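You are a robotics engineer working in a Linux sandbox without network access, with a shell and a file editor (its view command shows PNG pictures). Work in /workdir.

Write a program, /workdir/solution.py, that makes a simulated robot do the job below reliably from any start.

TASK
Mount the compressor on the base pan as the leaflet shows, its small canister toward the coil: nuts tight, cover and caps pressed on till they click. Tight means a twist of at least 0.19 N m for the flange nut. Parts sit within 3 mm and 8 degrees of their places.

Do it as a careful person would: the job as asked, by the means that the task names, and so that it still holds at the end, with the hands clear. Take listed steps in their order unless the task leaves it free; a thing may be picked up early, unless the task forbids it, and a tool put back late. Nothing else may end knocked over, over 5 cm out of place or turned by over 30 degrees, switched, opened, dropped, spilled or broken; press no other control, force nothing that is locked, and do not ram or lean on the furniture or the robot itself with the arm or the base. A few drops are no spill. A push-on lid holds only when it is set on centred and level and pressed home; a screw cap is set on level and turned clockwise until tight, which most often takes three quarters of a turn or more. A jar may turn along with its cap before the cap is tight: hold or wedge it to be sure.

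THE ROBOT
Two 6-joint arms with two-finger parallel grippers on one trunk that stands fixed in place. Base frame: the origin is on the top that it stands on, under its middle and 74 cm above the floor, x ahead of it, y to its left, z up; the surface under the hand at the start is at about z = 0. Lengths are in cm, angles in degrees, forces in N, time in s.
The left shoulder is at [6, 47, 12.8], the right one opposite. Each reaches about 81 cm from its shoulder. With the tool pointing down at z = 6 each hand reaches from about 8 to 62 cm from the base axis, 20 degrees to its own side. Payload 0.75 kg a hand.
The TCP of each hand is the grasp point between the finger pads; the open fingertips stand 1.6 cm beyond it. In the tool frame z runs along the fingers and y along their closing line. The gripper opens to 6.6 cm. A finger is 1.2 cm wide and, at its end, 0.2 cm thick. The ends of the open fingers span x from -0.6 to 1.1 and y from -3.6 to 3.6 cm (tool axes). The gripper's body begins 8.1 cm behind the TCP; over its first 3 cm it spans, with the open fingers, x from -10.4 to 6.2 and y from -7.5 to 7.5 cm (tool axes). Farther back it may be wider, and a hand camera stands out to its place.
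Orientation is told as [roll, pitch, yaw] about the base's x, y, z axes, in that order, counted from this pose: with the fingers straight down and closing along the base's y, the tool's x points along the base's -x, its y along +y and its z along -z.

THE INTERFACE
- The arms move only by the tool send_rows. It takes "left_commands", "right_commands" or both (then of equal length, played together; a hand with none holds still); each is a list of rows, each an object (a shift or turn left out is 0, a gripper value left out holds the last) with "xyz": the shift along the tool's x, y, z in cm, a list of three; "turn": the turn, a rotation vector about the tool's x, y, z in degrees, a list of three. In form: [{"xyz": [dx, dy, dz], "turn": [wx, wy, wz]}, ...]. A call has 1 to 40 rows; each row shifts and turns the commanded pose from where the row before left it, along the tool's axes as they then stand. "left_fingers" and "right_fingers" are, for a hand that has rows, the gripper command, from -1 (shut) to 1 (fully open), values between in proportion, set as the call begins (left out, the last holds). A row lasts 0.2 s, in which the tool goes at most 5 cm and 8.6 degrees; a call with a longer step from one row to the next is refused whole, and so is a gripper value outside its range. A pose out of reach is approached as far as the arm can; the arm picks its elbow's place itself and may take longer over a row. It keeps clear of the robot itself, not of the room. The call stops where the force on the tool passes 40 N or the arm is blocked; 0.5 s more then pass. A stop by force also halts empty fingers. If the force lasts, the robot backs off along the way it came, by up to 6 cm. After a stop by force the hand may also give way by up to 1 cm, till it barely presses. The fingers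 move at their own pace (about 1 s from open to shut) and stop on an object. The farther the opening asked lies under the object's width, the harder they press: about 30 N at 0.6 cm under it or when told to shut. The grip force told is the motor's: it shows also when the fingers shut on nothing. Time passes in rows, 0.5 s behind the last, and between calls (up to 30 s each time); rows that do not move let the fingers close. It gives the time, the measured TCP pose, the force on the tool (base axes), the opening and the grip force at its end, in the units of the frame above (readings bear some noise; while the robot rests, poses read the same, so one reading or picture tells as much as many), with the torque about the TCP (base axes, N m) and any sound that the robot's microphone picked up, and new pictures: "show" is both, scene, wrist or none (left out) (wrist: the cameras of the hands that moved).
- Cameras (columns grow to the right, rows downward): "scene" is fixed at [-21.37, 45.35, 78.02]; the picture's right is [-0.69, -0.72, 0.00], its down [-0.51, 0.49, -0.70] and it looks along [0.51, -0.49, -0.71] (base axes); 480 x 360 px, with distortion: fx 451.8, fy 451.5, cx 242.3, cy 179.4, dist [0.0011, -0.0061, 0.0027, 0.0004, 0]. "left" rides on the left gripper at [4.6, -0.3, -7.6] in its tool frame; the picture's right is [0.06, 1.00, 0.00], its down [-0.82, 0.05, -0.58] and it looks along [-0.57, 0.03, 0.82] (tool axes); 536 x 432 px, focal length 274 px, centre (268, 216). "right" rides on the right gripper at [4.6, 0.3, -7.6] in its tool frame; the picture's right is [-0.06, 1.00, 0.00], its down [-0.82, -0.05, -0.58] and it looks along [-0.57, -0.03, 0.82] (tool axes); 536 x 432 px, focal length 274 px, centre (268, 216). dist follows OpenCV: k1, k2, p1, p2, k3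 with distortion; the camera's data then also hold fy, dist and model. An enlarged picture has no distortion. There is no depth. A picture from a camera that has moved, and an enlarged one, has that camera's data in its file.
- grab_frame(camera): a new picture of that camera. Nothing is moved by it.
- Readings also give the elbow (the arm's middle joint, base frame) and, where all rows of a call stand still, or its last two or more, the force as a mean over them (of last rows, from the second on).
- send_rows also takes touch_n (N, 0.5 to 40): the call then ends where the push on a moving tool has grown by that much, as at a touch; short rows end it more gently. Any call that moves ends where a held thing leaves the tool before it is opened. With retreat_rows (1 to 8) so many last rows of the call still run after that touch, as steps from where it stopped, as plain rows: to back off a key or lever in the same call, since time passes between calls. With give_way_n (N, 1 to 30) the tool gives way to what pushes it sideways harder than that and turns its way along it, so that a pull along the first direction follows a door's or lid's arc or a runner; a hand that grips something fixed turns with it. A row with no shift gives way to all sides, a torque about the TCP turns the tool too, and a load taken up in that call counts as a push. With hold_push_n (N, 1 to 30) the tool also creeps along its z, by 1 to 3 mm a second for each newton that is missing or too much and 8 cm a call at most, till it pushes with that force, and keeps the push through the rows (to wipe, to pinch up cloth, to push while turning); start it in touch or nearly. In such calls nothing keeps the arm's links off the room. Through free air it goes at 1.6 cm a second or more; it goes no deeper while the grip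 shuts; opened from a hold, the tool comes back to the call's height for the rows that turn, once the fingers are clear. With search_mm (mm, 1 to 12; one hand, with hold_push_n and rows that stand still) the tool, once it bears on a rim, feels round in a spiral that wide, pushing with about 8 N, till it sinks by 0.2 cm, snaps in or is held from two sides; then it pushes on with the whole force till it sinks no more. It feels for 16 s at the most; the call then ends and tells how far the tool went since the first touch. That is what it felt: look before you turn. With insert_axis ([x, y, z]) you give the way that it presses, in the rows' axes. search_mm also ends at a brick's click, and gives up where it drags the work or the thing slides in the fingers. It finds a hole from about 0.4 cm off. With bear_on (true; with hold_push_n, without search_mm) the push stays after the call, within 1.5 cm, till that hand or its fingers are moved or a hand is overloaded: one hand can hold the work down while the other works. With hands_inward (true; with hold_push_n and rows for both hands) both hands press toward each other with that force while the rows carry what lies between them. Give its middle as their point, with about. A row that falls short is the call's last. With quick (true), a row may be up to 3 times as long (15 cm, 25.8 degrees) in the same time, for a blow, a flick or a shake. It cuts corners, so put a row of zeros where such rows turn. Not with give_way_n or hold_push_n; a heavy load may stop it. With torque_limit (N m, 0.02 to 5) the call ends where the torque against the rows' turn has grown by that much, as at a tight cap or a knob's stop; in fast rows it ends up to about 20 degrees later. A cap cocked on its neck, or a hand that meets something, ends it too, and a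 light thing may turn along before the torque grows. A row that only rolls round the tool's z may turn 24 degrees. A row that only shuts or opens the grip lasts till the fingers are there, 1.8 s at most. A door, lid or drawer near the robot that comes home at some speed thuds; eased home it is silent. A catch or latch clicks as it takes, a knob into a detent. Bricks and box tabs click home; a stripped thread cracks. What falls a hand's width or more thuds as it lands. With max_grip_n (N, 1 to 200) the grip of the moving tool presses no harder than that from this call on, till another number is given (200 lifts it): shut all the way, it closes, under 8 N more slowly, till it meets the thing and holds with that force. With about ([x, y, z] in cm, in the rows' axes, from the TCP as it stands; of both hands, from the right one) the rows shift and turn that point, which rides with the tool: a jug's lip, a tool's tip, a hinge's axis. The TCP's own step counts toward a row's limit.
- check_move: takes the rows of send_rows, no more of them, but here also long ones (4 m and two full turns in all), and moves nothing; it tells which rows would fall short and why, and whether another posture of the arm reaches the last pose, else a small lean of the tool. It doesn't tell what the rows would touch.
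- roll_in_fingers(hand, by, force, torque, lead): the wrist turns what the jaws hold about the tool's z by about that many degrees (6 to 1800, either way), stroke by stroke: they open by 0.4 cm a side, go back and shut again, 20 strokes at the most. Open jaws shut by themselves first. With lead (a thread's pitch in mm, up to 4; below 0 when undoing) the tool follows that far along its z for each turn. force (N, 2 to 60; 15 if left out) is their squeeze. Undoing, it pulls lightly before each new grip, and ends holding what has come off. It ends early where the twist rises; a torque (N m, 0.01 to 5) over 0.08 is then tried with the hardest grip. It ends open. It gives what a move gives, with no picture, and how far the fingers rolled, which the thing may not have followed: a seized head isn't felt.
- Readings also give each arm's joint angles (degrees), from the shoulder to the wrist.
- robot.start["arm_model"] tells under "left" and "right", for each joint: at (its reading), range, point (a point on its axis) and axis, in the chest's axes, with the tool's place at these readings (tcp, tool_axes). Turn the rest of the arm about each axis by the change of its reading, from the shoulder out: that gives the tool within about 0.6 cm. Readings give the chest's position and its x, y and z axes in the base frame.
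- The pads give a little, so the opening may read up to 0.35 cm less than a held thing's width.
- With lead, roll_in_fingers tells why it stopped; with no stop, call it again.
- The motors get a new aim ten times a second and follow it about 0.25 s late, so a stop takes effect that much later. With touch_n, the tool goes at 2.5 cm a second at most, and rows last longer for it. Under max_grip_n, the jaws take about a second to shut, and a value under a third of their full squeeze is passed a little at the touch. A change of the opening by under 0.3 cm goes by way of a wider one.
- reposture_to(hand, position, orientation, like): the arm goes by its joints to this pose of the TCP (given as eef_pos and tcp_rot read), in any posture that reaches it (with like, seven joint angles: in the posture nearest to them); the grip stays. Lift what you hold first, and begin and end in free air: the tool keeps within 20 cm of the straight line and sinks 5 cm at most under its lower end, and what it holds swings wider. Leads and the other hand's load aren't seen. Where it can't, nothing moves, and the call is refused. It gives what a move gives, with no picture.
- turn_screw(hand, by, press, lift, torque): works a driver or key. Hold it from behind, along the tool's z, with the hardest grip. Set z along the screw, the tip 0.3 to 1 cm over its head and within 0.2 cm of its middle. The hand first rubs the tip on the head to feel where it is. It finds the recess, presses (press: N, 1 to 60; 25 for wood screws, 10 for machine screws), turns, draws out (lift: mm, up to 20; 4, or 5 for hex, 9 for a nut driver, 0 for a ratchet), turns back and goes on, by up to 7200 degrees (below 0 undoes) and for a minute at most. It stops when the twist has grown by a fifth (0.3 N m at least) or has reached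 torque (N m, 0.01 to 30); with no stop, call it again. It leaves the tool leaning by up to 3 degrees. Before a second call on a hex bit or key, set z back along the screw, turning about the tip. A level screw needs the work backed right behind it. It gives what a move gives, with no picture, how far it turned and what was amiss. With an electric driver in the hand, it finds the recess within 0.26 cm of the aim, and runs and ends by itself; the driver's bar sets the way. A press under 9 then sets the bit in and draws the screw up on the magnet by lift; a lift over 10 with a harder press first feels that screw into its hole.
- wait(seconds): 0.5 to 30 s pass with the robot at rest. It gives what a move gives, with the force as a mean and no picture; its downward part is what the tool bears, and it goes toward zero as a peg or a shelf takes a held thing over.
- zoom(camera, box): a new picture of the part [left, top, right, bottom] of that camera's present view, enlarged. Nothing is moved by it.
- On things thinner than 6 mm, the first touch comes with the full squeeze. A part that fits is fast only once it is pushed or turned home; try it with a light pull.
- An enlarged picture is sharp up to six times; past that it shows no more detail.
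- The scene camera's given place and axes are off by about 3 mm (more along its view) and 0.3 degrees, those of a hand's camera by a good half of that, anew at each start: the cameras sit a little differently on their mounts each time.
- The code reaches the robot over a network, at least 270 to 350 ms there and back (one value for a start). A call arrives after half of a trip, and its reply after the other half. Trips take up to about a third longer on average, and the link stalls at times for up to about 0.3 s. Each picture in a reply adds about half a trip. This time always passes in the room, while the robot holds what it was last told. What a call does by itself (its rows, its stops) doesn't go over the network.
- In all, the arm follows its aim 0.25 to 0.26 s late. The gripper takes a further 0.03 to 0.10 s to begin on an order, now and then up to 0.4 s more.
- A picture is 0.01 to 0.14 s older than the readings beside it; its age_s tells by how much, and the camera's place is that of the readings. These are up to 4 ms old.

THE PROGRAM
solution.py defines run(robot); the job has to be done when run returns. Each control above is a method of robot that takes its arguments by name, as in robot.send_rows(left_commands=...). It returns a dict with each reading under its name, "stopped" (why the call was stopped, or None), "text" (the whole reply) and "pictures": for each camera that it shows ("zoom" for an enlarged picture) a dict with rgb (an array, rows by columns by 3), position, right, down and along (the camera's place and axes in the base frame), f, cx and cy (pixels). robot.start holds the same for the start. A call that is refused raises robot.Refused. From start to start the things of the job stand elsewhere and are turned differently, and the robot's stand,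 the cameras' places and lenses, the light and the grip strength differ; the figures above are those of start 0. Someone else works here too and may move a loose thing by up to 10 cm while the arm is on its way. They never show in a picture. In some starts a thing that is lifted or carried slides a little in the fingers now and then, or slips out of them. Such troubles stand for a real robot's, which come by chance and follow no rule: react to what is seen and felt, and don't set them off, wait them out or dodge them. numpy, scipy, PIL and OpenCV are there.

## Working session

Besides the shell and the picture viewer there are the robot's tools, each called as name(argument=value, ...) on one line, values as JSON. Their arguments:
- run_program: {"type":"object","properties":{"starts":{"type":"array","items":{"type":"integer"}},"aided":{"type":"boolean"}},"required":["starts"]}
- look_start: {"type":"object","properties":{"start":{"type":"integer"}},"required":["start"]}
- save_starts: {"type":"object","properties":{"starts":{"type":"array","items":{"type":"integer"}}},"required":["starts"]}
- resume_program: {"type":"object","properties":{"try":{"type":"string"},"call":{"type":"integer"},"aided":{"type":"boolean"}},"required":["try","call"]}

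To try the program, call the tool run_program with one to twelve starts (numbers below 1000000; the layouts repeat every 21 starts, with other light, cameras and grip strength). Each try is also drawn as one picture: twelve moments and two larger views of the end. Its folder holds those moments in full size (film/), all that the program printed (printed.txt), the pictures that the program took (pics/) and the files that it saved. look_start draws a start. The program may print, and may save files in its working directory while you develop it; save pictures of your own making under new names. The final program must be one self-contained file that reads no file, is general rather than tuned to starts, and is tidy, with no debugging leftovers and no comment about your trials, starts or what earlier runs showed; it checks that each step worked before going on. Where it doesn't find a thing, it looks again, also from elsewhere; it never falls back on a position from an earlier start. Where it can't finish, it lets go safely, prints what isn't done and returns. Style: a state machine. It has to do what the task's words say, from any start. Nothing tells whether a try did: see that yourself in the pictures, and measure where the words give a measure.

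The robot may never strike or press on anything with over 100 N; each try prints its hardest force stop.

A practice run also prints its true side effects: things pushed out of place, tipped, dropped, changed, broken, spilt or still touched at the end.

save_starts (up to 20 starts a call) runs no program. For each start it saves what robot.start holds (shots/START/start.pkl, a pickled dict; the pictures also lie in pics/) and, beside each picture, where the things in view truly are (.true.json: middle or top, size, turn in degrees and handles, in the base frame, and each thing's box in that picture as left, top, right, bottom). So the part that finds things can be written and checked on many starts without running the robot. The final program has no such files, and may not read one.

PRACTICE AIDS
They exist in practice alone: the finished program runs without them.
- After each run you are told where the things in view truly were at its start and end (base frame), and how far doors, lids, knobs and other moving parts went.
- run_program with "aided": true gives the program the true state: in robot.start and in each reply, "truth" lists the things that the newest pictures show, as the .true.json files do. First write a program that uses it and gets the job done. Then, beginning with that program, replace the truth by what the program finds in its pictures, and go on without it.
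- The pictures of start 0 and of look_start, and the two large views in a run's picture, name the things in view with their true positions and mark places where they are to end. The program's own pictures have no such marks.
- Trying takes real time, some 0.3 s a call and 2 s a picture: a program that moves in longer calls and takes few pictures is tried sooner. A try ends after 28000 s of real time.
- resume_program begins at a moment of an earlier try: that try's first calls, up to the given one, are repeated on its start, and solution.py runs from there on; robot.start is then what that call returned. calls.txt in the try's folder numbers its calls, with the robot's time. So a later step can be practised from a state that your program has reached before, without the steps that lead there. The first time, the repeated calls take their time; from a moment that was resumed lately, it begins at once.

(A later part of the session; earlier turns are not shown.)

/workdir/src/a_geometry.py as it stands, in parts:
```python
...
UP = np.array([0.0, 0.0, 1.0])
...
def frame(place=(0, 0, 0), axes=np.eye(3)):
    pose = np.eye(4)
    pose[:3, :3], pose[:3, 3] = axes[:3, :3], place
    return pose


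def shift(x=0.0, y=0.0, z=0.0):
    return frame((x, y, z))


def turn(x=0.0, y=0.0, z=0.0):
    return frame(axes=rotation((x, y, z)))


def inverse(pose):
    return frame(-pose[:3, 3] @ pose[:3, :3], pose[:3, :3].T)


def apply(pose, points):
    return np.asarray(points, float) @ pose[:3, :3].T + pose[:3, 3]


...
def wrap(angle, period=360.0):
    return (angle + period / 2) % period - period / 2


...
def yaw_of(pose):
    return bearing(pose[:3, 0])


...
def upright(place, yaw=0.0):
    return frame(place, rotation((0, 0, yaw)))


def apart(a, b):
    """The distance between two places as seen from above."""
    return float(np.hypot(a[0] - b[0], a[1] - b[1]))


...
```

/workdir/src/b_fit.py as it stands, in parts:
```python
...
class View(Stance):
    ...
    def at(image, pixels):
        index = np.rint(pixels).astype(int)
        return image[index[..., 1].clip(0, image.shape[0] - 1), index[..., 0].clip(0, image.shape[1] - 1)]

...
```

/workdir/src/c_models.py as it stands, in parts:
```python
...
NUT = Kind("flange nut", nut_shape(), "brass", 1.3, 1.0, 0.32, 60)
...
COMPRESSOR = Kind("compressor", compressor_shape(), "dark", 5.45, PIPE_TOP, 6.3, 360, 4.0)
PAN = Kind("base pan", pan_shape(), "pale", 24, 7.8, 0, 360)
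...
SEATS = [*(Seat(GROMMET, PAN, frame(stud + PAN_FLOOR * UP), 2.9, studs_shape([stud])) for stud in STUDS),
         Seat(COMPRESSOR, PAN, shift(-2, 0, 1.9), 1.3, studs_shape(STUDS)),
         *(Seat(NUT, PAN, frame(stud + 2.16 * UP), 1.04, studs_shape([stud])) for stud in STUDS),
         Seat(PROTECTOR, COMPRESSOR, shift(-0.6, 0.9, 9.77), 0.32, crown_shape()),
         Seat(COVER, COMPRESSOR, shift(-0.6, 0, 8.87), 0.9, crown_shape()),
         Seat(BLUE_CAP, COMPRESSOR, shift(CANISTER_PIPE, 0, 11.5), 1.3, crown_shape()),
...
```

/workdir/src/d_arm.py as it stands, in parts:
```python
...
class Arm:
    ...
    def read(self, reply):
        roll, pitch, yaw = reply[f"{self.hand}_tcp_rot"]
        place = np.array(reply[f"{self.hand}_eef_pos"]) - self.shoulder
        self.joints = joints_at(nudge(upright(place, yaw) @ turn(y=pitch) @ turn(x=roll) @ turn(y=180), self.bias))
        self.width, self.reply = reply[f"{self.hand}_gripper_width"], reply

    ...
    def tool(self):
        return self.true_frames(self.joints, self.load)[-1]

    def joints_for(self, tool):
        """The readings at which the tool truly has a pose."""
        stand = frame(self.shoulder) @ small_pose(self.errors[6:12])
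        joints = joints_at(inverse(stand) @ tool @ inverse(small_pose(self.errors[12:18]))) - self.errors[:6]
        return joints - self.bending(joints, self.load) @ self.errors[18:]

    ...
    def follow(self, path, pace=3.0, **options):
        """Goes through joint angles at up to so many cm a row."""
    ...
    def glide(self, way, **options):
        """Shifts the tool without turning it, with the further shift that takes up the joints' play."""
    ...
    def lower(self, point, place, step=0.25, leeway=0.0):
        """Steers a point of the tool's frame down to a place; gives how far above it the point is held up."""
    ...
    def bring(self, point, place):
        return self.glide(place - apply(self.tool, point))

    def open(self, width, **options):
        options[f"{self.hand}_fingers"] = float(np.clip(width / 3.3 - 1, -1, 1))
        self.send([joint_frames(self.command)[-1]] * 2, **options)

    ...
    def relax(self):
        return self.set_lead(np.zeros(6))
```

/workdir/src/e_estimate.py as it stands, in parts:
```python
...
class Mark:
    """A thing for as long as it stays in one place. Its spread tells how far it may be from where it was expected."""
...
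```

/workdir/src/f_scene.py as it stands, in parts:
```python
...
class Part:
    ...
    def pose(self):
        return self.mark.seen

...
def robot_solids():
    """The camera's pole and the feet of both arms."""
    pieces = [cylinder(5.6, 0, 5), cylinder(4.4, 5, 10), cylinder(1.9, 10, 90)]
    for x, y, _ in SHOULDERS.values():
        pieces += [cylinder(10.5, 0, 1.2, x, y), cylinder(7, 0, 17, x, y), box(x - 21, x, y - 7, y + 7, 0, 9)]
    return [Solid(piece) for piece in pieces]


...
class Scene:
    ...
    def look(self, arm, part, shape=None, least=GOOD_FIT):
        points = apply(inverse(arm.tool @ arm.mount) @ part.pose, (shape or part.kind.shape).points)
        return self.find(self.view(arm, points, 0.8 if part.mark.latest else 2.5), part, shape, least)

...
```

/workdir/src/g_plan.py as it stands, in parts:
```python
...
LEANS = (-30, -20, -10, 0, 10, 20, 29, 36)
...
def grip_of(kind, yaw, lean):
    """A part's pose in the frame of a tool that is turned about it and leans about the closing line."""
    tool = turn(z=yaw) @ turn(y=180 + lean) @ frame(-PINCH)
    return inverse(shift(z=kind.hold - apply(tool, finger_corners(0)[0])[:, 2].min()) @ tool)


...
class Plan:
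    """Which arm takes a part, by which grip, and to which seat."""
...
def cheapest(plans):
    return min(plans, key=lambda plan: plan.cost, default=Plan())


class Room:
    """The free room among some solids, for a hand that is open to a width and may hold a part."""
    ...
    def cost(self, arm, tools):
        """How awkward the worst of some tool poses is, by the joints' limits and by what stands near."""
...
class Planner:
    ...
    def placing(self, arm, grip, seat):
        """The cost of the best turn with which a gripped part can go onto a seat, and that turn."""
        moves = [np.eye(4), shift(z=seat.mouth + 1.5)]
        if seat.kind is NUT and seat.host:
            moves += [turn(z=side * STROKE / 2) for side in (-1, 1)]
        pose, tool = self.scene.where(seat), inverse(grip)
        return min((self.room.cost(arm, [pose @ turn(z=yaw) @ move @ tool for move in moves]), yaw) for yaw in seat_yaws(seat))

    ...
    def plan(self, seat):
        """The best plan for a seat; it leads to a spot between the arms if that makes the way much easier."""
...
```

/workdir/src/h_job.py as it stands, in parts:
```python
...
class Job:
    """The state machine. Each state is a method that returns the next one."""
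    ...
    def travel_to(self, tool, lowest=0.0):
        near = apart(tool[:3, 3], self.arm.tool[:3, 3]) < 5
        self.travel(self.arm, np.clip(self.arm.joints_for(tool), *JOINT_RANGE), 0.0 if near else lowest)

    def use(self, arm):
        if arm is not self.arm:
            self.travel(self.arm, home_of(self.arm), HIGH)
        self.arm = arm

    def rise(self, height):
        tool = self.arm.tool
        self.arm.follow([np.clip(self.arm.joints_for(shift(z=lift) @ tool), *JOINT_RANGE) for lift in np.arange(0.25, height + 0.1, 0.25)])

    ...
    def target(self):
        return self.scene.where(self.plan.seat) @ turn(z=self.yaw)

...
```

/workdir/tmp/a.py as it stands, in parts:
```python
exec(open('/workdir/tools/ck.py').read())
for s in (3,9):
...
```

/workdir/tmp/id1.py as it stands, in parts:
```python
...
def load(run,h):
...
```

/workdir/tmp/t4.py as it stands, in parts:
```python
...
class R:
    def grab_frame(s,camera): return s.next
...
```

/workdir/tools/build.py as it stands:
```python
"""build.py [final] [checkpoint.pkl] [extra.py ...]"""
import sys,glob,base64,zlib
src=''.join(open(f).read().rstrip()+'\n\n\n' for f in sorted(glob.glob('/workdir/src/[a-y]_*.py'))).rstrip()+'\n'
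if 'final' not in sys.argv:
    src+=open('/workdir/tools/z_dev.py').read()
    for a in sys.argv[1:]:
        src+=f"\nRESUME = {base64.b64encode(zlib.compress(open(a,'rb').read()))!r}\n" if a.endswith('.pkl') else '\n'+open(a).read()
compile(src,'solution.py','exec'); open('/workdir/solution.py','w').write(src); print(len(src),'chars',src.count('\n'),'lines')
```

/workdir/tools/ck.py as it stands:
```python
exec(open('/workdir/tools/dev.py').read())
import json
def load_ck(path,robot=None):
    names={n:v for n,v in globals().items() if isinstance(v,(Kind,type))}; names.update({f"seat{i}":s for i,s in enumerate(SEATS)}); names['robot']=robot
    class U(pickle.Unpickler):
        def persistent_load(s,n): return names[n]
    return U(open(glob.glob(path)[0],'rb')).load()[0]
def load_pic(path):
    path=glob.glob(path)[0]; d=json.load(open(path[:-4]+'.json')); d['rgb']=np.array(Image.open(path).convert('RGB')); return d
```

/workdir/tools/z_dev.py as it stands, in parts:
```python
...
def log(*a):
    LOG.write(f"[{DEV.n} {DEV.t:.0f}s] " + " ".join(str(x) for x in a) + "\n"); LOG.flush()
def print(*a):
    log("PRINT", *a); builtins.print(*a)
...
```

View /workdir/start0/pics/000_scene.png

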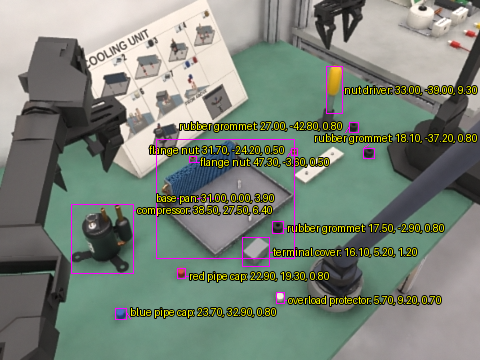

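```bash
cd /workdir && cat > tmp/tturn.py <<'E'
exec(open('/workdir/tools/ck.py').read())
job=load_ck('runs/031*/ck_0283_insert.pkl'); sc=job.scene
for a in job.arms: a.errors*=0
for px,py in ((31,0),(31,-10),(31,10),(21,-5),(26,-5)):
    P=upright((px,py,.28)); C=P@SEATS[3].pose@shift(z=.1)
    solids=robot_solids()+[s.at(P) for s in PAN.shape.solids]+[s.at(C) for s in COMPRESSOR.shape.solids]
    room=Room(solids,2.3)
    for seat in SEATS[4:7]:
        out=[]
        for arm in job.arms:
            best={}
            for lean in LEANS:
                yaws=np.arange(0,360,10)
                c=np.array([room.cost(arm,[P@seat.pose@shift(z=.1)@inverse(grip_of(NUT,y,lean))]) for y in yaws])
                for n in (4,6,12):
                    w=np.max([np.roll(c,-k) for k in range(n+1)],axis=0)
                    best[n]=min(best.get(n,(np.inf,0,0)),(round(float(w.min()),1),lean,int(yaws[w.argmin()])))
            out.append(f"{arm.hand[0]} {list(best.values())}")
        print(px,py,SEATS.index(seat),*out)
E
python3 tmp/tturn.py; python3 - <<'E'
import pickle,glob,json
f=glob.glob('/workdir/shots/8/pics/*scene.true.json')[0]; print(json.load(open(f)))
E
```

```text
31 0 4 l [(3.0, -30, 250), (inf, -30, 0), (inf, -30, 0)] r [(inf, -30, 0), (inf, -30, 0), (inf, -30, 0)]
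31 0 5 l [(1.9, -30, 340), (2.3, -30, 330), (3.6, 29, 120)] r [(1.9, -30, 340), (2.3, -30, 330), (3.6, 29, 120)]
31 0 6 l [(inf, -30, 0), (inf, -30, 0), (inf, -30, 0)] r [(3.0, -30, 70), (inf, -30, 0), (inf, -30, 0)]
31 -10 4 l [(3.0, -30, 250), (3.9, 36, 70), (inf, -30, 0)] r [(4.0, 20, 70), (inf, -30, 0), (inf, -30, 0)]
31 -10 5 l [(2.8, -30, 320), (3.0, 36, 120), (inf, -30, 0)] r [(1.9, -30, 340), (2.3, -30, 330), (3.4, 36, 110)]
31 -10 6 l [(inf, -30, 0), (inf, -30, 0), (inf, -30, 0)] r [(3.0, -30, 70), (inf, -30, 0), (inf, -30, 0)]
31 10 4 l [(3.0, -30, 250), (inf, -30, 0), (inf, -30, 0)] r [(inf, -30, 0), (inf, -30, 0), (inf, -30, 0)]
31 10 5 l [(1.9, -30, 340), (2.3, -30, 330), (3.4, 36, 130)] r [(2.8, -30, 0), (3.0, 36, 180), (inf, -30, 0)]
31 10 6 l [(4.1, 20, 250), (inf, -30, 0), (inf, -30, 0)] r [(3.0, -30, 70), (3.9, 36, 230), (inf, -30, 0)]
21 -5 4 l [(3.0, -30, 250), (inf, -30, 0), (inf, -30, 0)] r [(4.0, 20, 70), (inf, -30, 0), (inf, -30, 0)]
21 -5 5 l [(4.1, -20, 0), (inf, -30, 0), (inf, -30, 0)] r [(4.1, -20, 0), (inf, -30, 0), (inf, -30, 0)]
21 -5 6 l [(inf, -30, 0), (inf, -30, 0), (inf, -30, 0)] r [(3.2, -30, 70), (5.9, 29, 230), (inf, -30, 0)]
26 -5 4 l [(3.0, -30, 250), (3.9, 36, 70), (inf, -30, 0)] r [(5.5, 20, 70), (inf, -30, 0), (inf, -30, 0)]
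26 -5 5 l [(2.1, -30, 340), (2.4, -30, 330), (inf, -30, 0)] r [(2.1, -30, 340), (2.3, -30, 330), (5.0, -30, 300)]
26 -5 6 l [(inf, -30, 0), (inf, -30, 0), (inf, -30, 0)] r [(3.0, -30, 70), (inf, -30, 0), (inf, -30, 0)]
{'time_s': 0.0, 'things': [{'name': 'compressor', 'centre': [29.0, 24.8, 6.4], 'size': [12.6, 13.1, 12.8], 'yaw': -174.0, 'tilt': 0, 'foot_top_z': [0.0, 12.8], 'box': [197, 101, 233, 143]}, {'name': 'rubber grommet', 'centre': [14.2, -3.3, 0.8], 'size': [2.4, 2.3, 1.6], 'yaw': -8.0, 'tilt': 0, 'foot_top_z': [0.0, 1.6], 'box': [218, 199, 226, 209]}, {'name': 'rubber grommet', 'centre': [13.5, -29.0, 0.8], 'size': [2.4, 2.3, 1.6], 'yaw': 123.0, 'tilt': 0, 'foot_top_z': [0.0, 1.6], 'box': [271, 268, 280, 278]}, {'name': 'rubber grommet', 'centre': [9.4, -18.3, 0.8], 'size': [2.4, 2.3, 1.6], 'yaw': -144.0, 'tilt': 0, 'foot_top_z': [0.0, 1.6], 'box': [234, 246, 243, 256]}, {'name': 'overload protector', 'centre': [18.1, 41.0, 0.7], 'size': [1.5, 1.5, 1.4], 'yaw': 86.0, 'tilt': 0, 'foot_top_z': [0.0, 1.4], 'box': [157, 109, 162, 114]}, {'name': 'flange nut', 'centre': [30.8, -20.0, 0.5], 'size': [1.8, 1.7, 1.0], 'yaw': -156.0, 'tilt': 0, 'foot_top_z': [0.0, 1.0], 'box': [299, 212, 304, 219]}, {'name': 'flange nut', 'centre': [30.9, -33.8, 0.5], 'size': [1.8, 1.7, 1.0], 'yaw': -163.0, 'tilt': 0, 'foot_top_z': [0.0, 1.0], 'box': [332, 247, 339, 254]}, {'name': 'flange nut', 'centre': [17.3, -17.1, 0.5], 'size': [1.8, 1.7, 1.0], 'yaw': 56.0, 'tilt': 0, 'foot_top_z': [0.0, 1.0], 'box': [255, 230, 262, 237]}, {'name': 'terminal cover', 'centre': [11.5, 13.4, 1.2], 'size': [4.9, 3.0, 2.4], 'yaw': -146.0, 'tilt': 0, 'foot_top_z': [0.0, 2.4], 'box': [176, 161, 192, 180]}, {'name': 'red pipe cap', 'centre': [36.8, 38.2, 0.8], 'size': [1.4, 1.4, 1.5], 'yaw': -4.0, 'tilt':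 0, 'foot_top_z': [0.0, 1.5]}, {'name': 'blue pipe cap', 'centre': [31.7, 42.9, 0.8], 'size': [1.6, 1.6, 1.5], 'yaw': 107.0, 'tilt': 0, 'foot_top_z': [0.0, 1.5], 'box': [188, 90, 193, 96]}, {'name': 'nut driver', 'centre': [33.0, -39.0, 9.3], 'size': [3.0, 3.0, 17.2], 'yaw': -90.0, 'tilt': 0, 'foot_top_z': [0.7, 17.9], 'box': [361, 228, 381, 243]}, {'name': 'base pan', 'centre': [31.0, 0.0, 3.9], 'size': [24.0, 20.0, 7.8], 'yaw': -90.0, 'tilt': 0, 'foot_top_z': [0.0, 7.8], 'box': [212, 123, 309, 214]}, {'name': 'leaflet', 'centre': [61.0, -10.7, 13.3], 'size': [42.0, 19.3, 26.5], 'yaw': -81.0, 'tilt': 0, 'foot_top_z': [0.0, 26.5], 'box': [284, 44, 459, 204]}]}
```

```bash
cd /workdir && cat > exp/x6.py <<'E'
def truth(arm,name,near):
    r=DEV.grab_frame(camera=arm.hand); c=[t for t in r['truth'] if name in t['name']]; p=[t for t in r['truth'] if 'pan' in t['name']]
    t=min(c,key=lambda t:apart(t['centre'],near)); return t['centre'],t['yaw'],t['tilt'],(p[0]['centre'][:2],p[0]['yaw']) if p else None
def insert(self):
    arm, part, seat = self.arm, self.part, self.plan.seat
    point, place, mouth = part.grip[:3, 3], self.target[:3, 3], self.plan.seat.mouth
    arm.bring(point, place + (mouth + 1.2) * UP); arm.lower(point, place + (mouth + 0.3) * UP, 0.25); arm.lower(point, place + (mouth - 0.5) * UP, 0.2)
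    log('RES',apply(arm.tool,point)-place,truth(arm,'flange',place))
    arm.relax(); arm.open(2.7)
    part.mark, part.grip, arm.held = Mark(upright(place+.74*UP), (0.15, 0.15, 0.15, 1, 1, 8)), None, None
    self.rise(2.5)
    return self.tighten
def nut_tool(self, angle, lift=0):
    return frame(self.part.pose[:3, 3] + lift*UP, self.target) @ turn(z=angle) @ inverse(self.plan.grip)
def relook(self):
    self.part.mark = Mark(upright(self.part.pose[:3,3]), (0.15, 0.15, 0.1, .3, .3, 8))
    return self.scene.look(self.arm, self.part)
def tighten(self):
    pl=self.planner; pl.room=Room(self.scene.solids(self.part),2.3)
    self.plan=cheapest([Plan(pl.placing(arm, grip, self.goal)[0], self.part, arm, grip, self.goal) for arm in self.arms for grip in [grip_of(NUT, 0, lean) for lean in LEANS]])
    self.use(self.plan.arm); arm=self.arm
    self.yaw=pl.placing(arm,self.plan.grip,self.goal)[1]; log('RES plan',self.plan.cost,np.degrees(np.arcsin(self.plan.grip[0,2])))
    arm.open(2.3)
    self.travel_to(nut_tool(self,20,1.5),0)
    relook(self)
    point=self.plan.grip[:3,3]
    arm.bring(point,self.part.pose[:3,3]+1.3*UP); arm.lower(point,self.part.pose[:3,3],.4)
    self.k=0
    return self.stroke
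def stroke(self):
    arm,part=self.arm,self.part; point=self.plan.grip[:3,3]
    if self.k%4==0: relook(self)
    e=part.pose[:3,3]-apply(arm.tool,point)
    if np.linalg.norm(e)>.1: arm.glide(e)
    e1=part.pose[:3,3]-apply(arm.tool,point)
    arm.lead=arm.slack; arm.open(0); w0=arm.width; y0=yaw_of(arm.tool@self.plan.grip)
    ok=arm.follow([arm.joints_for(nut_tool(self,a)) for a in np.arange(15,-21,-5)],torque_limit=0.2)
    l=arm.lead.copy(); w=arm.width; tq=np.array(arm.reply[arm.hand+'_torque']); j=arm.joints; y1=yaw_of(arm.tool@self.plan.grip)
    arm.open(2.3); e2=part.pose[:3,3]-apply(arm.tool,point)
    log('RES',self.k,ok,'e',e,e1,'w',w0,w,f'turned{wrap(y1-y0):.1f}','T',tq,round(tq@arm.tool[:3,2],2),'spring',arm.joints-j,'free',e2)
    if not ok:
        self.stops=getattr(self,'stops',0)+1
        if self.stops>=3: relook(self); return None
    a=wrap(yaw_of(arm.tool@self.plan.grip)-yaw_of(self.target))
    arm.follow([arm.joints_for(nut_tool(self,a)) for a in np.linspace(a,20,8)[1:]])
    self.k+=1
    return self.stroke if self.k<75 else None
Job.insert=insert; Job.tighten=tighten; Job.stroke=stroke
E
python3 tools/build.py runs/031_start8/ck_0283_insert.pkl exp/x6.py
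```

```text
266718 chars 1634 lines
```

resume_program(try="031_start8", call=283, aided=true)

```text
start 8: the program ran to its end; ended at 1271 s after 411 calls; force stops 0; side effects: none; picture: runs/033_start8/film.png
truly, at the start (base frame, cm): compressor middle [29.0, 24.8, 6.4], turned -174.0 degrees; rubber grommet middle [14.2, -3.3, 0.8], turned -8.0 degrees; rubber grommet middle [13.5, -29.0, 0.8], turned 123.0 degrees; rubber grommet middle [9.4, -18.3, 0.8], turned -144.0 degrees; overload protector middle [18.1, 41.0, 0.7], turned 86.0 degrees; flange nut middle [30.8, -20.0, 0.5], turned -156.0 degrees; flange nut middle [30.9, -33.8, 0.5], turned -163.0 degrees; flange nut middle [17.3, -17.1, 0.5], turned 56.0 degrees; terminal cover middle [11.5, 13.4, 1.2], turned -146.0 degrees; red pipe cap middle [36.8, 38.2, 0.8], turned -4.0 degrees; blue pipe cap middle [31.7, 42.9, 0.8], turned 107.0 degrees; nut driver middle [33.0, -39.0, 9.3], turned -90.0 degrees; base pan middle [31.0, 0.0, 3.9], turned -90.0 degrees; leaflet middle [61.0, -10.7, 13.3], turned -81.0 degrees
truly, at the end (base frame, cm): compressor middle [23.1, -4.8, 8.7], turned -99.0 degrees; overload protector middle [18.1, 41.0, 0.7], turned 86.0 degrees; flange nut middle [30.8, -20.0, 0.5], turned -156.0 degrees; flange nut middle [30.9, -33.8, 0.5], turned -163.0 degrees; flange nut middle [27.2, -0.3, 3.8], turned 4.0 degrees; terminal cover middle [11.5, 13.4, 1.2], turned -146.0 degrees; base pan middle [25.6, -5.1, 3.9], turned -99.0 degrees; nut driver middle [33.0, -39.0, 9.3], turned -90.0 degrees; leaflet middle [61.0, -10.7, 13.3], turned -81.0 degrees
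```

```bash
cd /workdir; W=230 tools/lg 033 | grep -v STATE | cut -c1-230
```

```text
[289] lower 5 miss [-0.03 -0.01 0.06] lead [0.36 0.5 0.8 -0.15 -0.05 0.37]
[295] lower 6 miss [-0.03 -0.05 -0.17] lead [-0.38 1.36 0.68 -0.16 -0.92 0.24]
[296] RES [0.03 0.05 0.71] ([31.9, 5.1, 3.8], 21.0, 0, ([31.0, 0.1], -90.0))
[299] RES plan inf -29.999999999999996
[303] fit flange nut q0.25 s1.00 at[32.24 4.55 3.37] yaw26.4 tilt0.0 truth[28.0, 2.0, 3.8] yaw6.0 tilt0 err[4.24 2.55 0.07]
[303] fit flange nut q0.34 s0.83 at[31.8 3.22 4.03] yaw21.7 tilt1.6 truth[28.0, 2.0, 3.8] yaw6.0 tilt0 err[3.78 1.22 0.73]
[307] lower 3 miss [-1.21 -0.09 -1.78] lead [-0.57 1.83 0.69 0.19 -0.11 0.04]
[309] fit flange nut q0.24 s1.00 at[32.11 4.47 3.28] yaw28.3 tilt0.0 truth[28.0, 2.0, 3.8] yaw6.0 tilt0 err[4.11 2.47 -0.02]
[309] fit flange nut q0.32 s0.69 at[32.53 3.29 3.65] yaw29.2 tilt0.4 truth[28.0, 2.0, 3.8] yaw6.0 tilt0 err[4.53 1.29 0.35]
[313] RES 0 True e [-1.22 -0.08 -1.77] [2.08 -0.25 2.03] w 0.02 0.02 turned-43.4 T [0.06 0.03 0.01] 0.01 spring [-0.01 0.02 0.04 -0.16 0.44 -0.08] free [0.91 0.13 0.48]
[318] RES 1 True e [0.03 0.23 -0.03] [0.09 -0.01 0.01] w 0.0 0.0 turned-39.9 T [0.09 -0.03 0.1 ] -0.04 spring [0.14 -0.1 0.02 -0.4 0.29 0.46] free [-0.07 -0.26 0.01]
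[323] RES 2 True e [0.02 0.19 -0.1 ] [0.06 -0.08 0.08] w 0.0 0.0 turned-39.3 T [0.06 0. 0.06] -0.02 spring [0.02 -0.06 0.12 0.06 -0.28 -0.05] free [-0.26 0.05 -0.2 ]
[328] RES 3 True e [0.11 0.04 0.21] [0.09 0.01 -0.02] w 0.0 0.0 turned-39.5 T [-0.02 0.04 0.1 ] -0.1 spring [-0.01 -0.02 0.1 -0.24 0.28 0.06] free [-0.03 -0.21 0.02]
[331] fit flange nut q0.26 s0.98 at[31.73 3.97 3.05] yaw2.3 tilt0.0 truth[26.6, 0.5, 3.8] yaw6.0 tilt0 err[5.13 3.47 -0.25]
[331] fit flange nut q0.33 s0.62 at[32.44 3.51 3.88] yaw-1.1 tilt0.4 truth[26.6, 0.5, 3.8] yaw6.0 tilt0 err[5.84 3.02 0.58]
[335] RES 4 True e [0.01 0.22 -0. ] [0.13 -0.09 0.02] w 0.0 0.0 turned-39.2 T [-0.04 0.09 0.15] -0.16 spring [0.01 -0.09 0.13 -0.1 0.31 0.07] free [-0.05 -0.16 -0.03]
[340] RES 5 True e [0.07 0.21 0.05] [-0.03 -0.21 -0.03] w 0.01 0.01 turned-39.2 T [0.01 0. 0.1 ] -0.08 spring [-0.02 -0.01 0.01 0.32 -0.02 0.17] free [-0.14 0.05 -0.06]
[345] RES 6 True e [0.08 0.05 0.12] [0.07 0.15 -0.1 ] w 0.0 0.0 turned-39.7 T [0.07 -0.04 0.04] 0.0 spring [-0.01 -0.02 0.03 0.06 -0.18 -0.14] free [-0.12 0.02 -0. ]
[349] RES 7 True e [0. -0.02 0.02] [0. -0.02 0.02] w 0.01 0.01 turned-39.4 T [0.03 -0.02 0.06] -0.03 spring [-0.04 -0.02 0.04 0.03 -0. 0.46] free [0.06 0.02 -0.01]
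[352] fit flange nut q0.27 s0.94 at[31.7 4.01 3.03] yaw-6.8 tilt0.0 truth[26.6, 0.5, 3.8] yaw6.0 tilt0 err[5.1 3.51 -0.27]
[352] fit flange nut q0.31 s0.55 at[32.34 3.55 3.92] yaw1.1 tilt0.9 truth[26.6, 0.5, 3.8] yaw6.0 tilt0 err[5.74 3.06 0.62]
[356] RES 8 True e [0.09 0.02 0.09] [-0.01 -0.04 0.1 ] w 0.0 0.0 turned-40.0 T [0.06 -0.05 0.08] -0.03 spring [-0.05 0.02 -0.02 0.32 0. -0.38] free [-0.2 0.06 -0.18]
[361] RES 9 True e [0.18 0.04 0.12] [0.02 -0.03 0.07] w 0.0 0.0 turned-39.7 T [0.02 -0.07 0.06] -0.03 spring [-0.03 -0.07 0.2 0.32 -0.26 -0.31] free [-0.06 -0.05 -0.05]
[366] RES 10 True e [0.03 0. 0.16] [0.05 0.05 0.17] w 0.02 0.02 turned-40.0 T [0.02 -0.04 0.07] -0.04 spring [-0.03 0.01 0.06 0.02 0.19 -0.24] free [-0.11 -0.2 -0.23]
[371] RES 11 True e [0.09 0.04 0.07] [0.09 0.02 -0.03] w 0.01 0.01 turned-39.6 T [0.05 -0.07 0.09] -0.04 spring [0.05 -0.02 0.07 0.27 0.08 -0.18] free [-0.18 -0.06 -0.04]
[374] fit flange nut q0.29 s0.94 at[31.66 4.01 3.07] yaw-2.2 tilt0.0 truth[26.6, 0.5, 3.8] yaw6.0 tilt0 err[5.06 3.51 -0.23]
[374] fit flange nut q0.40 s0.51 at[32.6 3.61 3.77] yaw-3.6 tilt0.4 truth[26.6, 0.5, 3.8] yaw6.0 tilt0 err[6. 3.11 0.47]
[377] RES 12 True e [0.02 -0.05 0.06] [0.02 -0.05 0.06] w 0.01 0.01 turned-40.0 T [0.06 -0.02 0.05] -0.01 spring [-0.03 -0.06 0.09 0.14 -0.1 -0.23] free [-0.05 0.1 -0. ]
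[381] RES 13 True e [0.01 -0.06 0. ] [0.01 -0.06 0. ] w 0.0 0.0 turned-40.5 T [0.03 -0.05 0.1 ] -0.06 spring [0.03 -0.06 0.04 0.1 -0.08 -0.13] free [0.01 -0.01 -0.08]
[385] RES 14 True e [0.02 0.01 0. ] [0.02 0.01 0. ] w 0.0 0.0 turned-39.5 T [0.08 -0.03 0.08] -0.03 spring [0.03 -0.02 -0.01 0.04 0.1 0.18] free [-0.1 -0.05 -0. ]
[389] RES 15 True e [0.06 0.05 -0.03] [0.06 0.05 -0.03] w 0.01 0.01 turned-40.0 T [-0.01 -0.04 0.06] -0.05 spring [0.07 -0.11 0.14 -0.05 -0.43 -0. ] free [-0.02 0.12 -0.08]
[392] fit flange nut q0.26 s0.92 at[31.67 3.98 3.03] yaw-6.0 tilt0.0 truth[26.6, 0.5, 3.8] yaw6.0 tilt0 err[5.07 3.48 -0.27]
[392] fit flange nut q0.41 s0.53 at[32.68 3.61 3.74] yaw-1.9 tilt0.8 truth[26.6, 0.5, 3.8] yaw6.0 tilt0 err[6.07 3.11 0.44]
[396] RES 16 True e [0.14 -0.01 0.08] [0.04 -0. 0.05] w 0.0 0.0 turned-40.2 T [0.01 -0.03 0.04] -0.02 spring [-0.01 -0.02 0.05 0.1 -0.15 -0.27] free [-0.15 -0. -0.15]
[401] RES 17 True e [0.09 0.06 0.14] [0. -0.07 0.09] w 0.0 0.0 turned-39.3 T [0.02 -0.03 0.07] -0.05 spring [-0. -0. 0.02 -0.01 -0.06 -0.09] free [-0.04 0.04 -0.18]
[406] RES 18 True e [0.07 0.05 0.07] [0.06 0.05 0.03] w 0.01 0.01 turned-39.5 T [0.01 -0.05 0.07] -0.05 spring [0.06 -0.01 0.04 -0.4 0.37 0.34] free [-0.1 -0.33 0.06]
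[411] RES 19 True e [0.03 0.14 -0.01] [0.11 -0.01 0.06] w 0.0 0.0 turned-39.6 T [0. 0.05 0.13] -0.12 spring [0. -0.1 0.16 0.1 0.04 -0.1 ] free [-0.08 -0.1 0.01]
[414] fit flange nut q0.27 s0.93 at[31.67 4.01 3.09] yaw-2.8 tilt0.0 truth[26.6, 0.5, 3.8] yaw6.0 tilt0 err[5.07 3.51 -0.21]
[414] fit flange nut q0.39 s0.51 at[32.62 3.61 3.78] yaw-5.1 tilt0.7 truth[26.6, 0.5, 3.8] yaw6.0 tilt0 err[6.02 3.11 0.48]
[417] RES 20 True e [0.02 -0.07 -0.02] [0.02 -0.07 -0.02] w 0.0 0.0 turned-39.8 T [0.05 -0.03 0.08] -0.04 spring [0.04 -0.05 0.04 -0.22 0.2 -0.06] free [-0.08 0.03 -0.03]
[422] RES 21 True e [0.11 0.04 0.01] [0.03 0.1 0.05] w 0.01 0.01 turned-39.4 T [0.03 -0.03 0.09] -0.06 spring [0.04 -0.02 0.03 0.06 -0.2 0.07] free [-0.07 0.02 -0.08]
[426] RES 22 True e [0.03 -0.05 -0.02] [0.03 -0.05 -0.02] w 0.0 0.0 turned-39.7 T [0. -0.04 0.05] -0.04 spring [-0.01 0.01 -0.04 0.1 -0.05 -0.15] free [-0.13 0.06 -0.03]
[431] RES 23 True e [0.06 -0.07 0.04] [0.11 0.06 0.06] w 0.01 0.01 turned-39.8 T [0.06 -0.02 0.08] -0.04 spring [0.06 -0.07 0.15 0.29 -0.22 -0.11] free [0.03 -0.03 -0.02]
[434] fit flange nut q0.28 s0.96 at[31.74 4.01 3.05] yaw-1.5 tilt0.0 truth[26.6, 0.5, 3.8] yaw6.0 tilt0 err[5.14 3.51 -0.25]
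[434] fit flange nut q0.40 s0.50 at[32.32 3.5 3.93] yaw-6.0 tilt3.5 truth[26.6, 0.5, 3.8] yaw6.0 tilt0 err[5.73 2.97 0.62]
[437] RES 24 True e [0.04 0.03 0.03] [0.04 0.03 0.03] w 0.0 0.0 turned-39.9 T [0.05 -0.05 0.08] -0.04 spring [0.01 -0.01 0. -0.1 0.13 -0.08] free [-0.06 -0.02 0.02]
[441] RES 25 True e [0.03 0.06 -0.03] [0.03 0.06 -0.03] w 0.03 0.03 turned-39.7 T [0.06 -0.03 0.07] -0.03 spring [0.01 -0.04 0.21 -0.14 0.3 -0.03] free [-0. -0.3 0.07]
[446] RES 26 True e [0.04 0.16 0.12] [0.07 0.13 0.07] w 0.02 0.02 turned-39.7 T [0.05 -0.04 0.08] -0.04 spring [0.03 -0.02 -0.08 -0.25 0.32 0.08] free [-0.15 -0.12 -0.17]
[450] RES 27 True e [0.07 0.02 0.05] [0.07 0.02 0.05] w 0.0 0.0 turned-40.1 T [0.03 -0.03 0.09] -0.06 spring [0.03 -0.05 0.05 -0.15 0.03 -0.03] free [0.02 0.07 -0.05]
[453] fit flange nut q0.28 s0.96 at[31.71 4.01 3.01] yaw-5.6 tilt0.0 truth[26.6, 0.5, 3.8] yaw6.0 tilt0 err[5.11 3.51 -0.29]
[453] fit flange nut q0.44 s0.52 at[32.32 3.49 3.91] yaw-8.2 tilt3.5 truth[26.6, 0.5, 3.8] yaw6.0 tilt0 err[5.72 2.96 0.61]
[457] RES 28 True e [0.09 0.06 0.07] [0.01 0.03 -0.04] w 0.0 0.0 turned-39.6 T [-0.01 0.01 0.07] -0.07 spring [-0.02 0.01 0.05 -0.12 -0.06 0.31] free [-0.07 -0.15 -0.03]
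[462] RES 29 True e [0.03 -0.07 0.07] [0.04 0.04 0.04] w 0.0 0.0 turned-40.0 T [0.05 -0.02 0.06] -0.02 spring [-0. 0.01 -0.02 0.14 -0.02 -0.1 ] free [-0.1 0.04 -0.07]
[466] RES 30 True e [0.09 -0.01 -0.01] [0.09 -0.01 -0.01] w 0.01 0.01 turned-40.4 T [0.02 -0.03 0.06] -0.04 spring [0.01 -0.02 0.03 0.09 -0.14 -0.06] free [-0.08 0.05 -0. ]
[471] RES 31 True e [0.12 0.11 0.02] [0.11 0.05 0.13] w 0.0 0.0 turned-40.2 T [-0.08 0.05 0.06] -0.1 spring [-0.01 -0.02 -0.05 0.36 0.17 -0.08] free [-0.2 -0.09 -0.14]
[474] fit flange nut q0.26 s1.00 at[31.57 4.01 3.03] yaw44.0 tilt0.1 truth[26.6, 0.5, 3.8] yaw6.0 tilt0 err[4.97 3.51 -0.27]
[474] fit flange nut q0.31 s0.60 at[32.81 3.66 3.71] yaw44.7 tilt2.4 truth[26.6, 0.5, 3.8] yaw6.0 tilt0 err[6.23 3.16 0.41]
[478] RES 32 True e [0.06 0.12 0.06] [0.09 -0.21 0.01] w 0.0 0.0 turned-40.1 T [0.03 -0.03 0.04] -0.02 spring [0.02 -0.04 0.08 -0.21 0.39 0.07] free [-0.06 -0.14 -0.05]
[483] RES 33 True e [0.04 0.11 0.04] [0.09 -0.06 0.07] w 0.01 0.01 turned-40.0 T [-0.01 -0.02 0.08] -0.07 spring [-0. -0.01 0.02 -0.08 0.12 -0.12] free [-0.11 0.1 -0.05]
[487] RES 34 True e [0.05 -0.03 0.07] [0.05 -0.03 0.07] w 0.0 0.0 turned-39.8 T [0.04 0.01 0.1 ] -0.07 spring [-0.01 -0.04 0.03 -0.06 0.19 0.13] free [-0.04 -0.05 -0.15]
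[491] RES 35 True e [0.04 0.06 0.03] [0.04 0.06 0.03] w 0.0 0.0 turned-40.0 T [0.06 -0.01 0.11] -0.07 spring [0.01 -0.04 0.06 0.04 -0.24 -0.03] free [-0.01 0.13 0.04]
[494] fit flange nut q0.25 s0.94 at[31.65 4. 3.09] yaw-2.1 tilt0.0 truth[26.6, 0.5, 3.8] yaw6.0 tilt0 err[5.05 3.5 -0.21]
[494] fit flange nut q0.37 s0.55 at[32.22 3.6 3.82] yaw-6.4 tilt1.5 truth[26.6, 0.5, 3.8] yaw6.0 tilt0 err[5.63 3.11 0.52]
[497] RES 36 True e [0.04 -0.05 0.01] [0.04 -0.05 0.01] w 0.0 0.0 turned-40.5 T [0.08 0.02 0.07] -0.03 spring [-0. -0.1 0.12 0.12 -0.1 -0.19] free [-0.08 -0.01 -0.02]
[501] RES 37 True e [0.07 -0.02 0.04] [0.07 -0.02 0.04] w 0.01 0.01 turned-39.9 T [0.02 -0.04 0.06] -0.04 spring [0.04 -0.04 0.04 0.03 -0.24 0.01] free [-0.01 0.08 -0.1 ]
[505] RES 38 True e [0.06 -0.02 0.07] [0.06 -0.02 0.07] w 0.0 0.0 turned-39.6 T [0.04 -0.07 0.1 ] -0.06 spring [0.01 -0.06 0.09 -0.15 -0.04 0.54] free [0.06 -0.04 -0.04]
[509] RES 39 True e [0.02 -0.04 0.08] [0.02 -0.04 0.08] w 0.0 0.0 turned-39.6 T [-0.01 0.05 0.14] -0.13 spring [-0.02 -0.13 0.16 0.13 -0.16 0.56] free [0.03 0.07 -0.02]
[512] fit flange nut q0.24 s0.97 at[31.68 4. 3.03] yaw-1.5 tilt0.0 truth[26.6, 0.5, 3.8] yaw6.0 tilt0 err[5.08 3.5 -0.27]
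[512] fit flange nut q0.42 s0.53 at[32.37 3.51 3.87] yaw-11.1 tilt3.0 truth[26.6, 0.5, 3.8] yaw6.0 tilt0 err[5.78 2.99 0.57]
[515] RES 40 True e [0.04 0.04 0.08] [0.04 0.04 0.08] w 0.0 0.0 turned-40.0 T [0.06 -0.05 0.06] -0.02 spring [0.22 -0.16 0.09 -0.5 0.11 0.34] free [0.05 -0.19 -0.06]
[519] RES 41 True e [0.04 0.07 -0.05] [0.04 0.07 -0.05] w 0.0 0.0 turned-40.1 T [0.04 -0.01 0.09] -0.06 spring [0.26 -0.06 0. -0.62 -0.1 0.47] free [-0.19 -0.06 0.05]
[523] RES 42 True e [-0. 0.02 -0.07] [-0. 0.02 -0.07] w 0.0 0.0 turned-38.9 T [0.03 -0.04 0.09] -0.06 spring [0.04 -0.12 0.17 -0.17 -0.12 0.66] free [0. -0.06 -0.05]
[527] RES 43 True e [0.01 -0.01 0.05] [0.01 -0.01 0.05] w 0.0 0.0 turned-39.5 T [0.03 -0.03 0.08] -0.05 spring [0.01 -0. 0.03 0.01 -0.02 -0.19] free [-0.14 -0.01 0.03]
[530] fit flange nut q0.27 s0.94 at[31.67 4. 3.06] yaw-2.0 tilt0.0 truth[26.6, 0.5, 3.8] yaw6.0 tilt0 err[5.07 3.5 -0.24]
[530] fit flange nut q0.51 s0.49 at[32.36 3.51 3.89] yaw-12.6 tilt3.9 truth[26.6, 0.5, 3.8] yaw6.0 tilt0 err[5.76 2.98 0.59]
[534] RES 44 True e [0.59 -0.95 0.75] [0.32 -0.21 0.3 ] w 0.0 0.0 turned-39.9 T [0.01 -0.09 0.08] -0.05 spring [0.05 -0.01 0.01 -0.19 0.46 0.18] free [-0.24 -0.08 -0.32]
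[539] RES 45 True e [0.13 0. 0.01] [0.1 0.01 0.02] w 0.0 0.0 turned-39.5 T [0.02 0. 0.03] -0.02 spring [0.03 0.01 0.04 -0.06 0.08 0.05] free [-0.23 0.07 -0.07]
[544] RES 46 True e [0.05 -0.13 0.15] [0.08 0.07 0.04] w 0.0 0.0 turned-39.8 T [0.03 -0.03 0.05] -0.02 spring [0.02 -0.16 0.18 0.02 -0.25 0.17] free [-0.11 0.12 -0.19]
[549] RES 47 True e [0.06 -0.09 0.02] [0.08 0.12 0.05] w 0.02 0.02 turned-39.7 T [0.08 -0.01 0.05] -0.0 spring [0.06 -0.1 0.21 -0.4 -0.32 0.13] free [-0. -0.08 -0.03]
[552] fit flange nut q0.26 s0.13 at[31.92 3.32 3.62] yaw29.1 tilt0.0 truth[27.1, 0.0, 3.8] yaw5.0 tilt0 err[4.82 3.32 0.32]
[552] fit flange nut q0.00 s0.00 at[33.05 2.68 3.54] yaw51.2 tilt6.2 truth[27.1, 0.0, 3.8] yaw5.0 tilt0 err[5.99 2.71 0.24]
[556] RES 48 True e [0.02 -0.06 0.07] [0.05 0.09 0.04] w 0.04 0.04 turned-40.0 T [0.06 0.04 0.1 ] -0.06 spring [0.01 0. 0. 0.12 -0.32 -0.17] free [-0.12 0.09 -0.23]
[561] RES 49 True e [0.05 -0. 0.17] [0.07 -0.03 0.05] w 0.0 0.0 turned-39.9 T [0.02 -0.02 0.1 ] -0.07 spring [0.03 -0.19 0.25 -0.36 -0.17 0.1 ] free [-0.04 -0.08 -0.09]
[566] RES 50 True e [-0.01 -0.22 -0.03] [0.03 0.13 0.04] w 0.02 0.02 turned-40.2 T [0.06 -0.04 0.08] -0.03 spring [0. 0.01 0.01 -0.38 -0.12 0.1 ] free [0.15 0.13 -0.04]
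[570] RES 51 True e [-0.02 -0.03 0.07] [-0.02 -0.03 0.07] w 0.0 0.0 turned-39.7 T [0.05 -0.05 0.06] -0.02 spring [0.09 -0.12 0.12 -0.05 0.18 0.12] free [-0.07 -0.16 -0.04]
[573] fit flange nut q0.08 s0.27 at[32.27 3.91 3.92] yaw45.4 tilt0.0 truth[27.1, 0.0, 3.8] yaw4.0 tilt0 err[5.17 3.91 0.62]
[573] fit flange nut q0.00 s0.00 at[34.29 3.29 3.09] yaw45.0 tilt3.2 truth[27.1, 0.0, 3.8] yaw4.0 tilt0 err[7.19 3.26 -0.21]
[577] RES 52 True e [0.14 0.14 -0. ] [0.05 0.03 0.02] w 0.01 0.01 turned-39.5 T [0.04 -0.03 0.05] -0.02 spring [0.09 -0.06 0.12 -0.24 -0.24 0.23] free [-0.13 -0.1 -0.09]
[582] RES 53 True e [0.01 0.04 0.17] [0.03 -0.04 0.02] w 0.0 0.0 turned-39.6 T [0.02 -0.07 0.07] -0.04 spring [0.08 -0.03 0.04 -0.43 -0.19 0.3 ] free [0.03 0. -0.06]
[586] RES 54 True e [0.03 0.03 0.06] [0.03 0.03 0.06] w 0.02 0.02 turned-39.4 T [0.03 -0.06 0.08] -0.04 spring [0.04 -0.06 0.19 0.17 -0.22 0.29] free [-0.21 -0.12 -0.11]
[591] RES 55 True e [0.1 0.1 0.16] [0.09 -0.03 0.06] w 0.03 0.03 turned-39.4 T [0.03 -0.06 0.07] -0.04 spring [0.12 -0.11 0.22 -0.09 0.16 0.22] free [-0.11 -0.29 -0.14]
[594] fit flange nut q0.05 s0.35 at[32.21 3.9 3.88] yaw-1.2 tilt0.0 truth[27.1, 0.0, 3.8] yaw4.0 tilt0 err[5.11 3.9 0.58]
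[594] fit flange nut q0.00 s0.00 at[33.69 3.32 3.57] yaw5.7 tilt8.9 truth[27.1, 0.0, 3.8] yaw4.0 tilt0 err[6.56 3.25 0.26]
[598] RES 56 True e [0.05 0.09 0.09] [0.09 -0.08 0.09] w 0.0 0.0 turned-39.6 T [-0.01 -0.04 0.07] -0.06 spring [-0.02 0.01 -0.08 -0.33 0.1 -0.01] free [-0.04 0.11 -0.1 ]
[603] RES 57 True e [-0. -0.11 0.03] [0.06 0.04 0.09] w 0.0 0.0 turned-40.0 T [0.04 -0.06 0.08] -0.04 spring [0.02 -0.05 0.04 -0.45 -0.2 0.18] free [0.1 -0.03 -0.13]
[608] RES 58 True e [0.05 -0.13 0.05] [0.01 0. 0.01] w 0.01 0.01 turned-40.0 T [0.02 -0.02 0.06] -0.04 spring [-0.05 -0.04 0.23 0.35 0.24 -0.54] free [-0.14 0.06 -0.04]
[612] RES 59 True e [-0.02 -0.07 0.02] [-0.02 -0.07 0.02] w 0.02 0.02 turned-39.9 T [0. -0.02 0.06] -0.05 spring [0. -0.11 0.08 -0.48 0.04 0.37] free [0.16 0.14 0.08]
[615] fit flange nut q0.00 s0.00 at[32.51 3.3 3.01] yaw-1.6 tilt0.7 truth[27.2, -0.3, 3.8] yaw4.0 tilt0 err[5.31 3.59 -0.29]
[615] fit flange nut q0.00 s0.00 at[32.06 2.45 3.96] yaw-13.3 tilt4.0 truth[27.2, -0.3, 3.8] yaw4.0 tilt0 err[4.86 2.72 0.66]
[618] RES 60 True e [-0.03 -0.05 -0.04] [-0.03 -0.05 -0.04] w 0.01 0.01 turned-40.0 T [-0.01 0.01 0.04] -0.04 spring [0.03 -0.03 0.09 -0.04 -0.42 0.12] free [-0.05 0.03 -0.1 ]
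[623] RES 61 True e [-0.07 0.01 0.1 ] [0.06 0.01 0.09] w 0.0 0.0 turned-40.0 T [0.03 -0.02 0.08] -0.05 spring [-0.05 0.01 0.04 0.4 0.04 -0.44] free [-0.09 -0.13 -0.14]
[628] RES 62 True e [0.09 0.01 0.17] [0.08 0.11 -0.06] w 0.0 0.0 turned-40.0 T [0.06 -0.07 0.08] -0.03 spring [0.16 -0.01 -0.03 -0.6 -0.1 0.25] free [0.01 -0.08 0.12]
[633] RES 63 True e [-0.17 -0.07 -0.04] [-0.01 0.06 -0.03] w 0.0 0.0 turned-40.2 T [0.02 0.04 0.13] -0.11 spring [-0.01 -0.02 0.14 -0.04 -0.28 -0.2 ] free [0.13 0.09 0.04]
[636] fit flange nut q0.00 s0.00 at[32.28 3.19 3.21] yaw59.0 tilt0.3 truth[27.2, -0.3, 3.8] yaw4.0 tilt0 err[5.08 3.49 -0.09]
[636] fit flange nut q0.00 s0.00 at[34.23 2.94 2.69] yaw45.0 tilt3.2 truth[27.2, -0.3, 3.8] yaw4.0 tilt0 err[7.03 3.21 -0.61]
[640] RES 64 True e [-0.04 -0.08 0.1 ] [-0.04 -0.01 0. ] w 0.01 0.01 turned-40.4 T [0.01 -0.05 0.03] -0.01 spring [0.07 0.02 -0.05 -0.53 -0.03 0.2 ] free [0.18 0.01 0.03]
[645] RES 65 True e [-0.11 0.09 0.05] [-0.03 -0.2 -0.02] w 0.0 0.0 turned-40.2 T [0.01 -0.06 0.07] -0.05 spring [0.02 -0.04 0.08 0.07 -0.22 -0.14] free [0.1 0.12 -0.07]
[649] RES 66 True e [-0.05 0.07 0.02] [-0.05 0.07 0.02] w 0.0 0.0 turned-39.4 T [0.02 -0.02 0.06] -0.04 spring [0.09 -0.07 0.09 -0.56 -0.17 0.56] free [0.14 -0.01 -0.01]
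[654] RES 67 True e [-0.12 -0.06 -0.03] [-0.11 -0.04 -0. ] w 0.0 0.0 turned-39.6 T [0.03 -0.05 0.07] -0.04 spring [-0.02 0. 0.05 0.3 -0.38 -0.18] free [-0. 0.15 0.03]
[657] fit flange nut q0.05 s0.39 at[32.17 3.92 3.89] yaw29.5 tilt0.0 truth[27.2, -0.3, 3.8] yaw4.0 tilt0 err[4.97 4.22 0.59]
[657] fit flange nut q0.00 s0.00 at[33.3 2.62 3.98] yaw51.2 tilt6.2 truth[27.2, -0.3, 3.8] yaw4.0 tilt0 err[6.14 2.95 0.67]
[661] RES 68 True e [0.12 -0.03 0.08] [0.08 0.06 0.03] w 0.01 0.01 turned-39.5 T [0.01 0.11 0.1 ] -0.1 spring [-0.03 0.01 -0. 0.04 0.33 -0.23] free [0.01 -0.31 -0.04]
[666] RES 69 True e [-0.02 0.17 -0.07] [0.05 -0.08 0.03] w 0.01 0.01 turned-39.1 T [0.07 -0.01 0.07] -0.03 spring [0.04 -0.09 0.29 0.32 -0.37 0.07] free [-0.1 0.01 -0.02]
[671] RES 70 True e [0.09 -0.01 0.04] [0.08 -0. 0.11] w 0.02 0.02 turned-40.1 T [0.03 -0.04 0.06] -0.03 spring [-0.02 0.01 0.04 0.36 -0.02 -0.3 ] free [-0.13 -0.01 -0.15]
[676] RES 71 True e [0.05 0.03 0.14] [0.07 -0.04 0.05] w 0.01 0.01 turned-39.5 T [0.03 -0.02 0.04] -0.02 spring [0.03 -0.01 0.05 -0.37 -0.15 0.11] free [0.08 0.06 -0.01]
[679] fit flange nut q0.00 s0.00 at[32.28 3.18 3.25] yaw-2.7 tilt0.6 truth[27.2, -0.3, 3.8] yaw4.0 tilt0 err[5.08 3.49 -0.05]
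[679] fit flange nut q0.00 s0.00 at[32.93 2.92 3.33] yaw1.6 tilt3.6 truth[27.2, -0.3, 3.8] yaw4.0 tilt0 err[5.7 3.22 0.03]
[683] RES 72 True e [-0.08 -0.09 -0.03] [-0.01 0.1 0. ] w 0.03 0.03 turned-40.0 T [0.07 -0.05 0.08] -0.03 spring [-0.02 -0. 0.06 0.36 -0.03 -0.31] free [-0.01 0.02 -0.07]
[688] RES 73 True e [-0.01 -0.07 0.08] [0.02 -0.05 0.08] w 0.04 0.04 turned-39.9 T [-0.01 0.07 0.13] -0.13 spring [0.05 -0.04 0.1 -0.16 -0.13 0.83] free [0.04 0.05 -0.11]
[693] RES 74 True e [-0.1 -0.09 0.06] [0.07 -0.01 0.02] w 0.0 0.0 turned-40.2 T [0.07 -0.05 0.03] 0.02 spring [0.04 0.04 -0.07 -0.07 -0.31 0.1 ] free [-0.19 0.19 -0.16]
```

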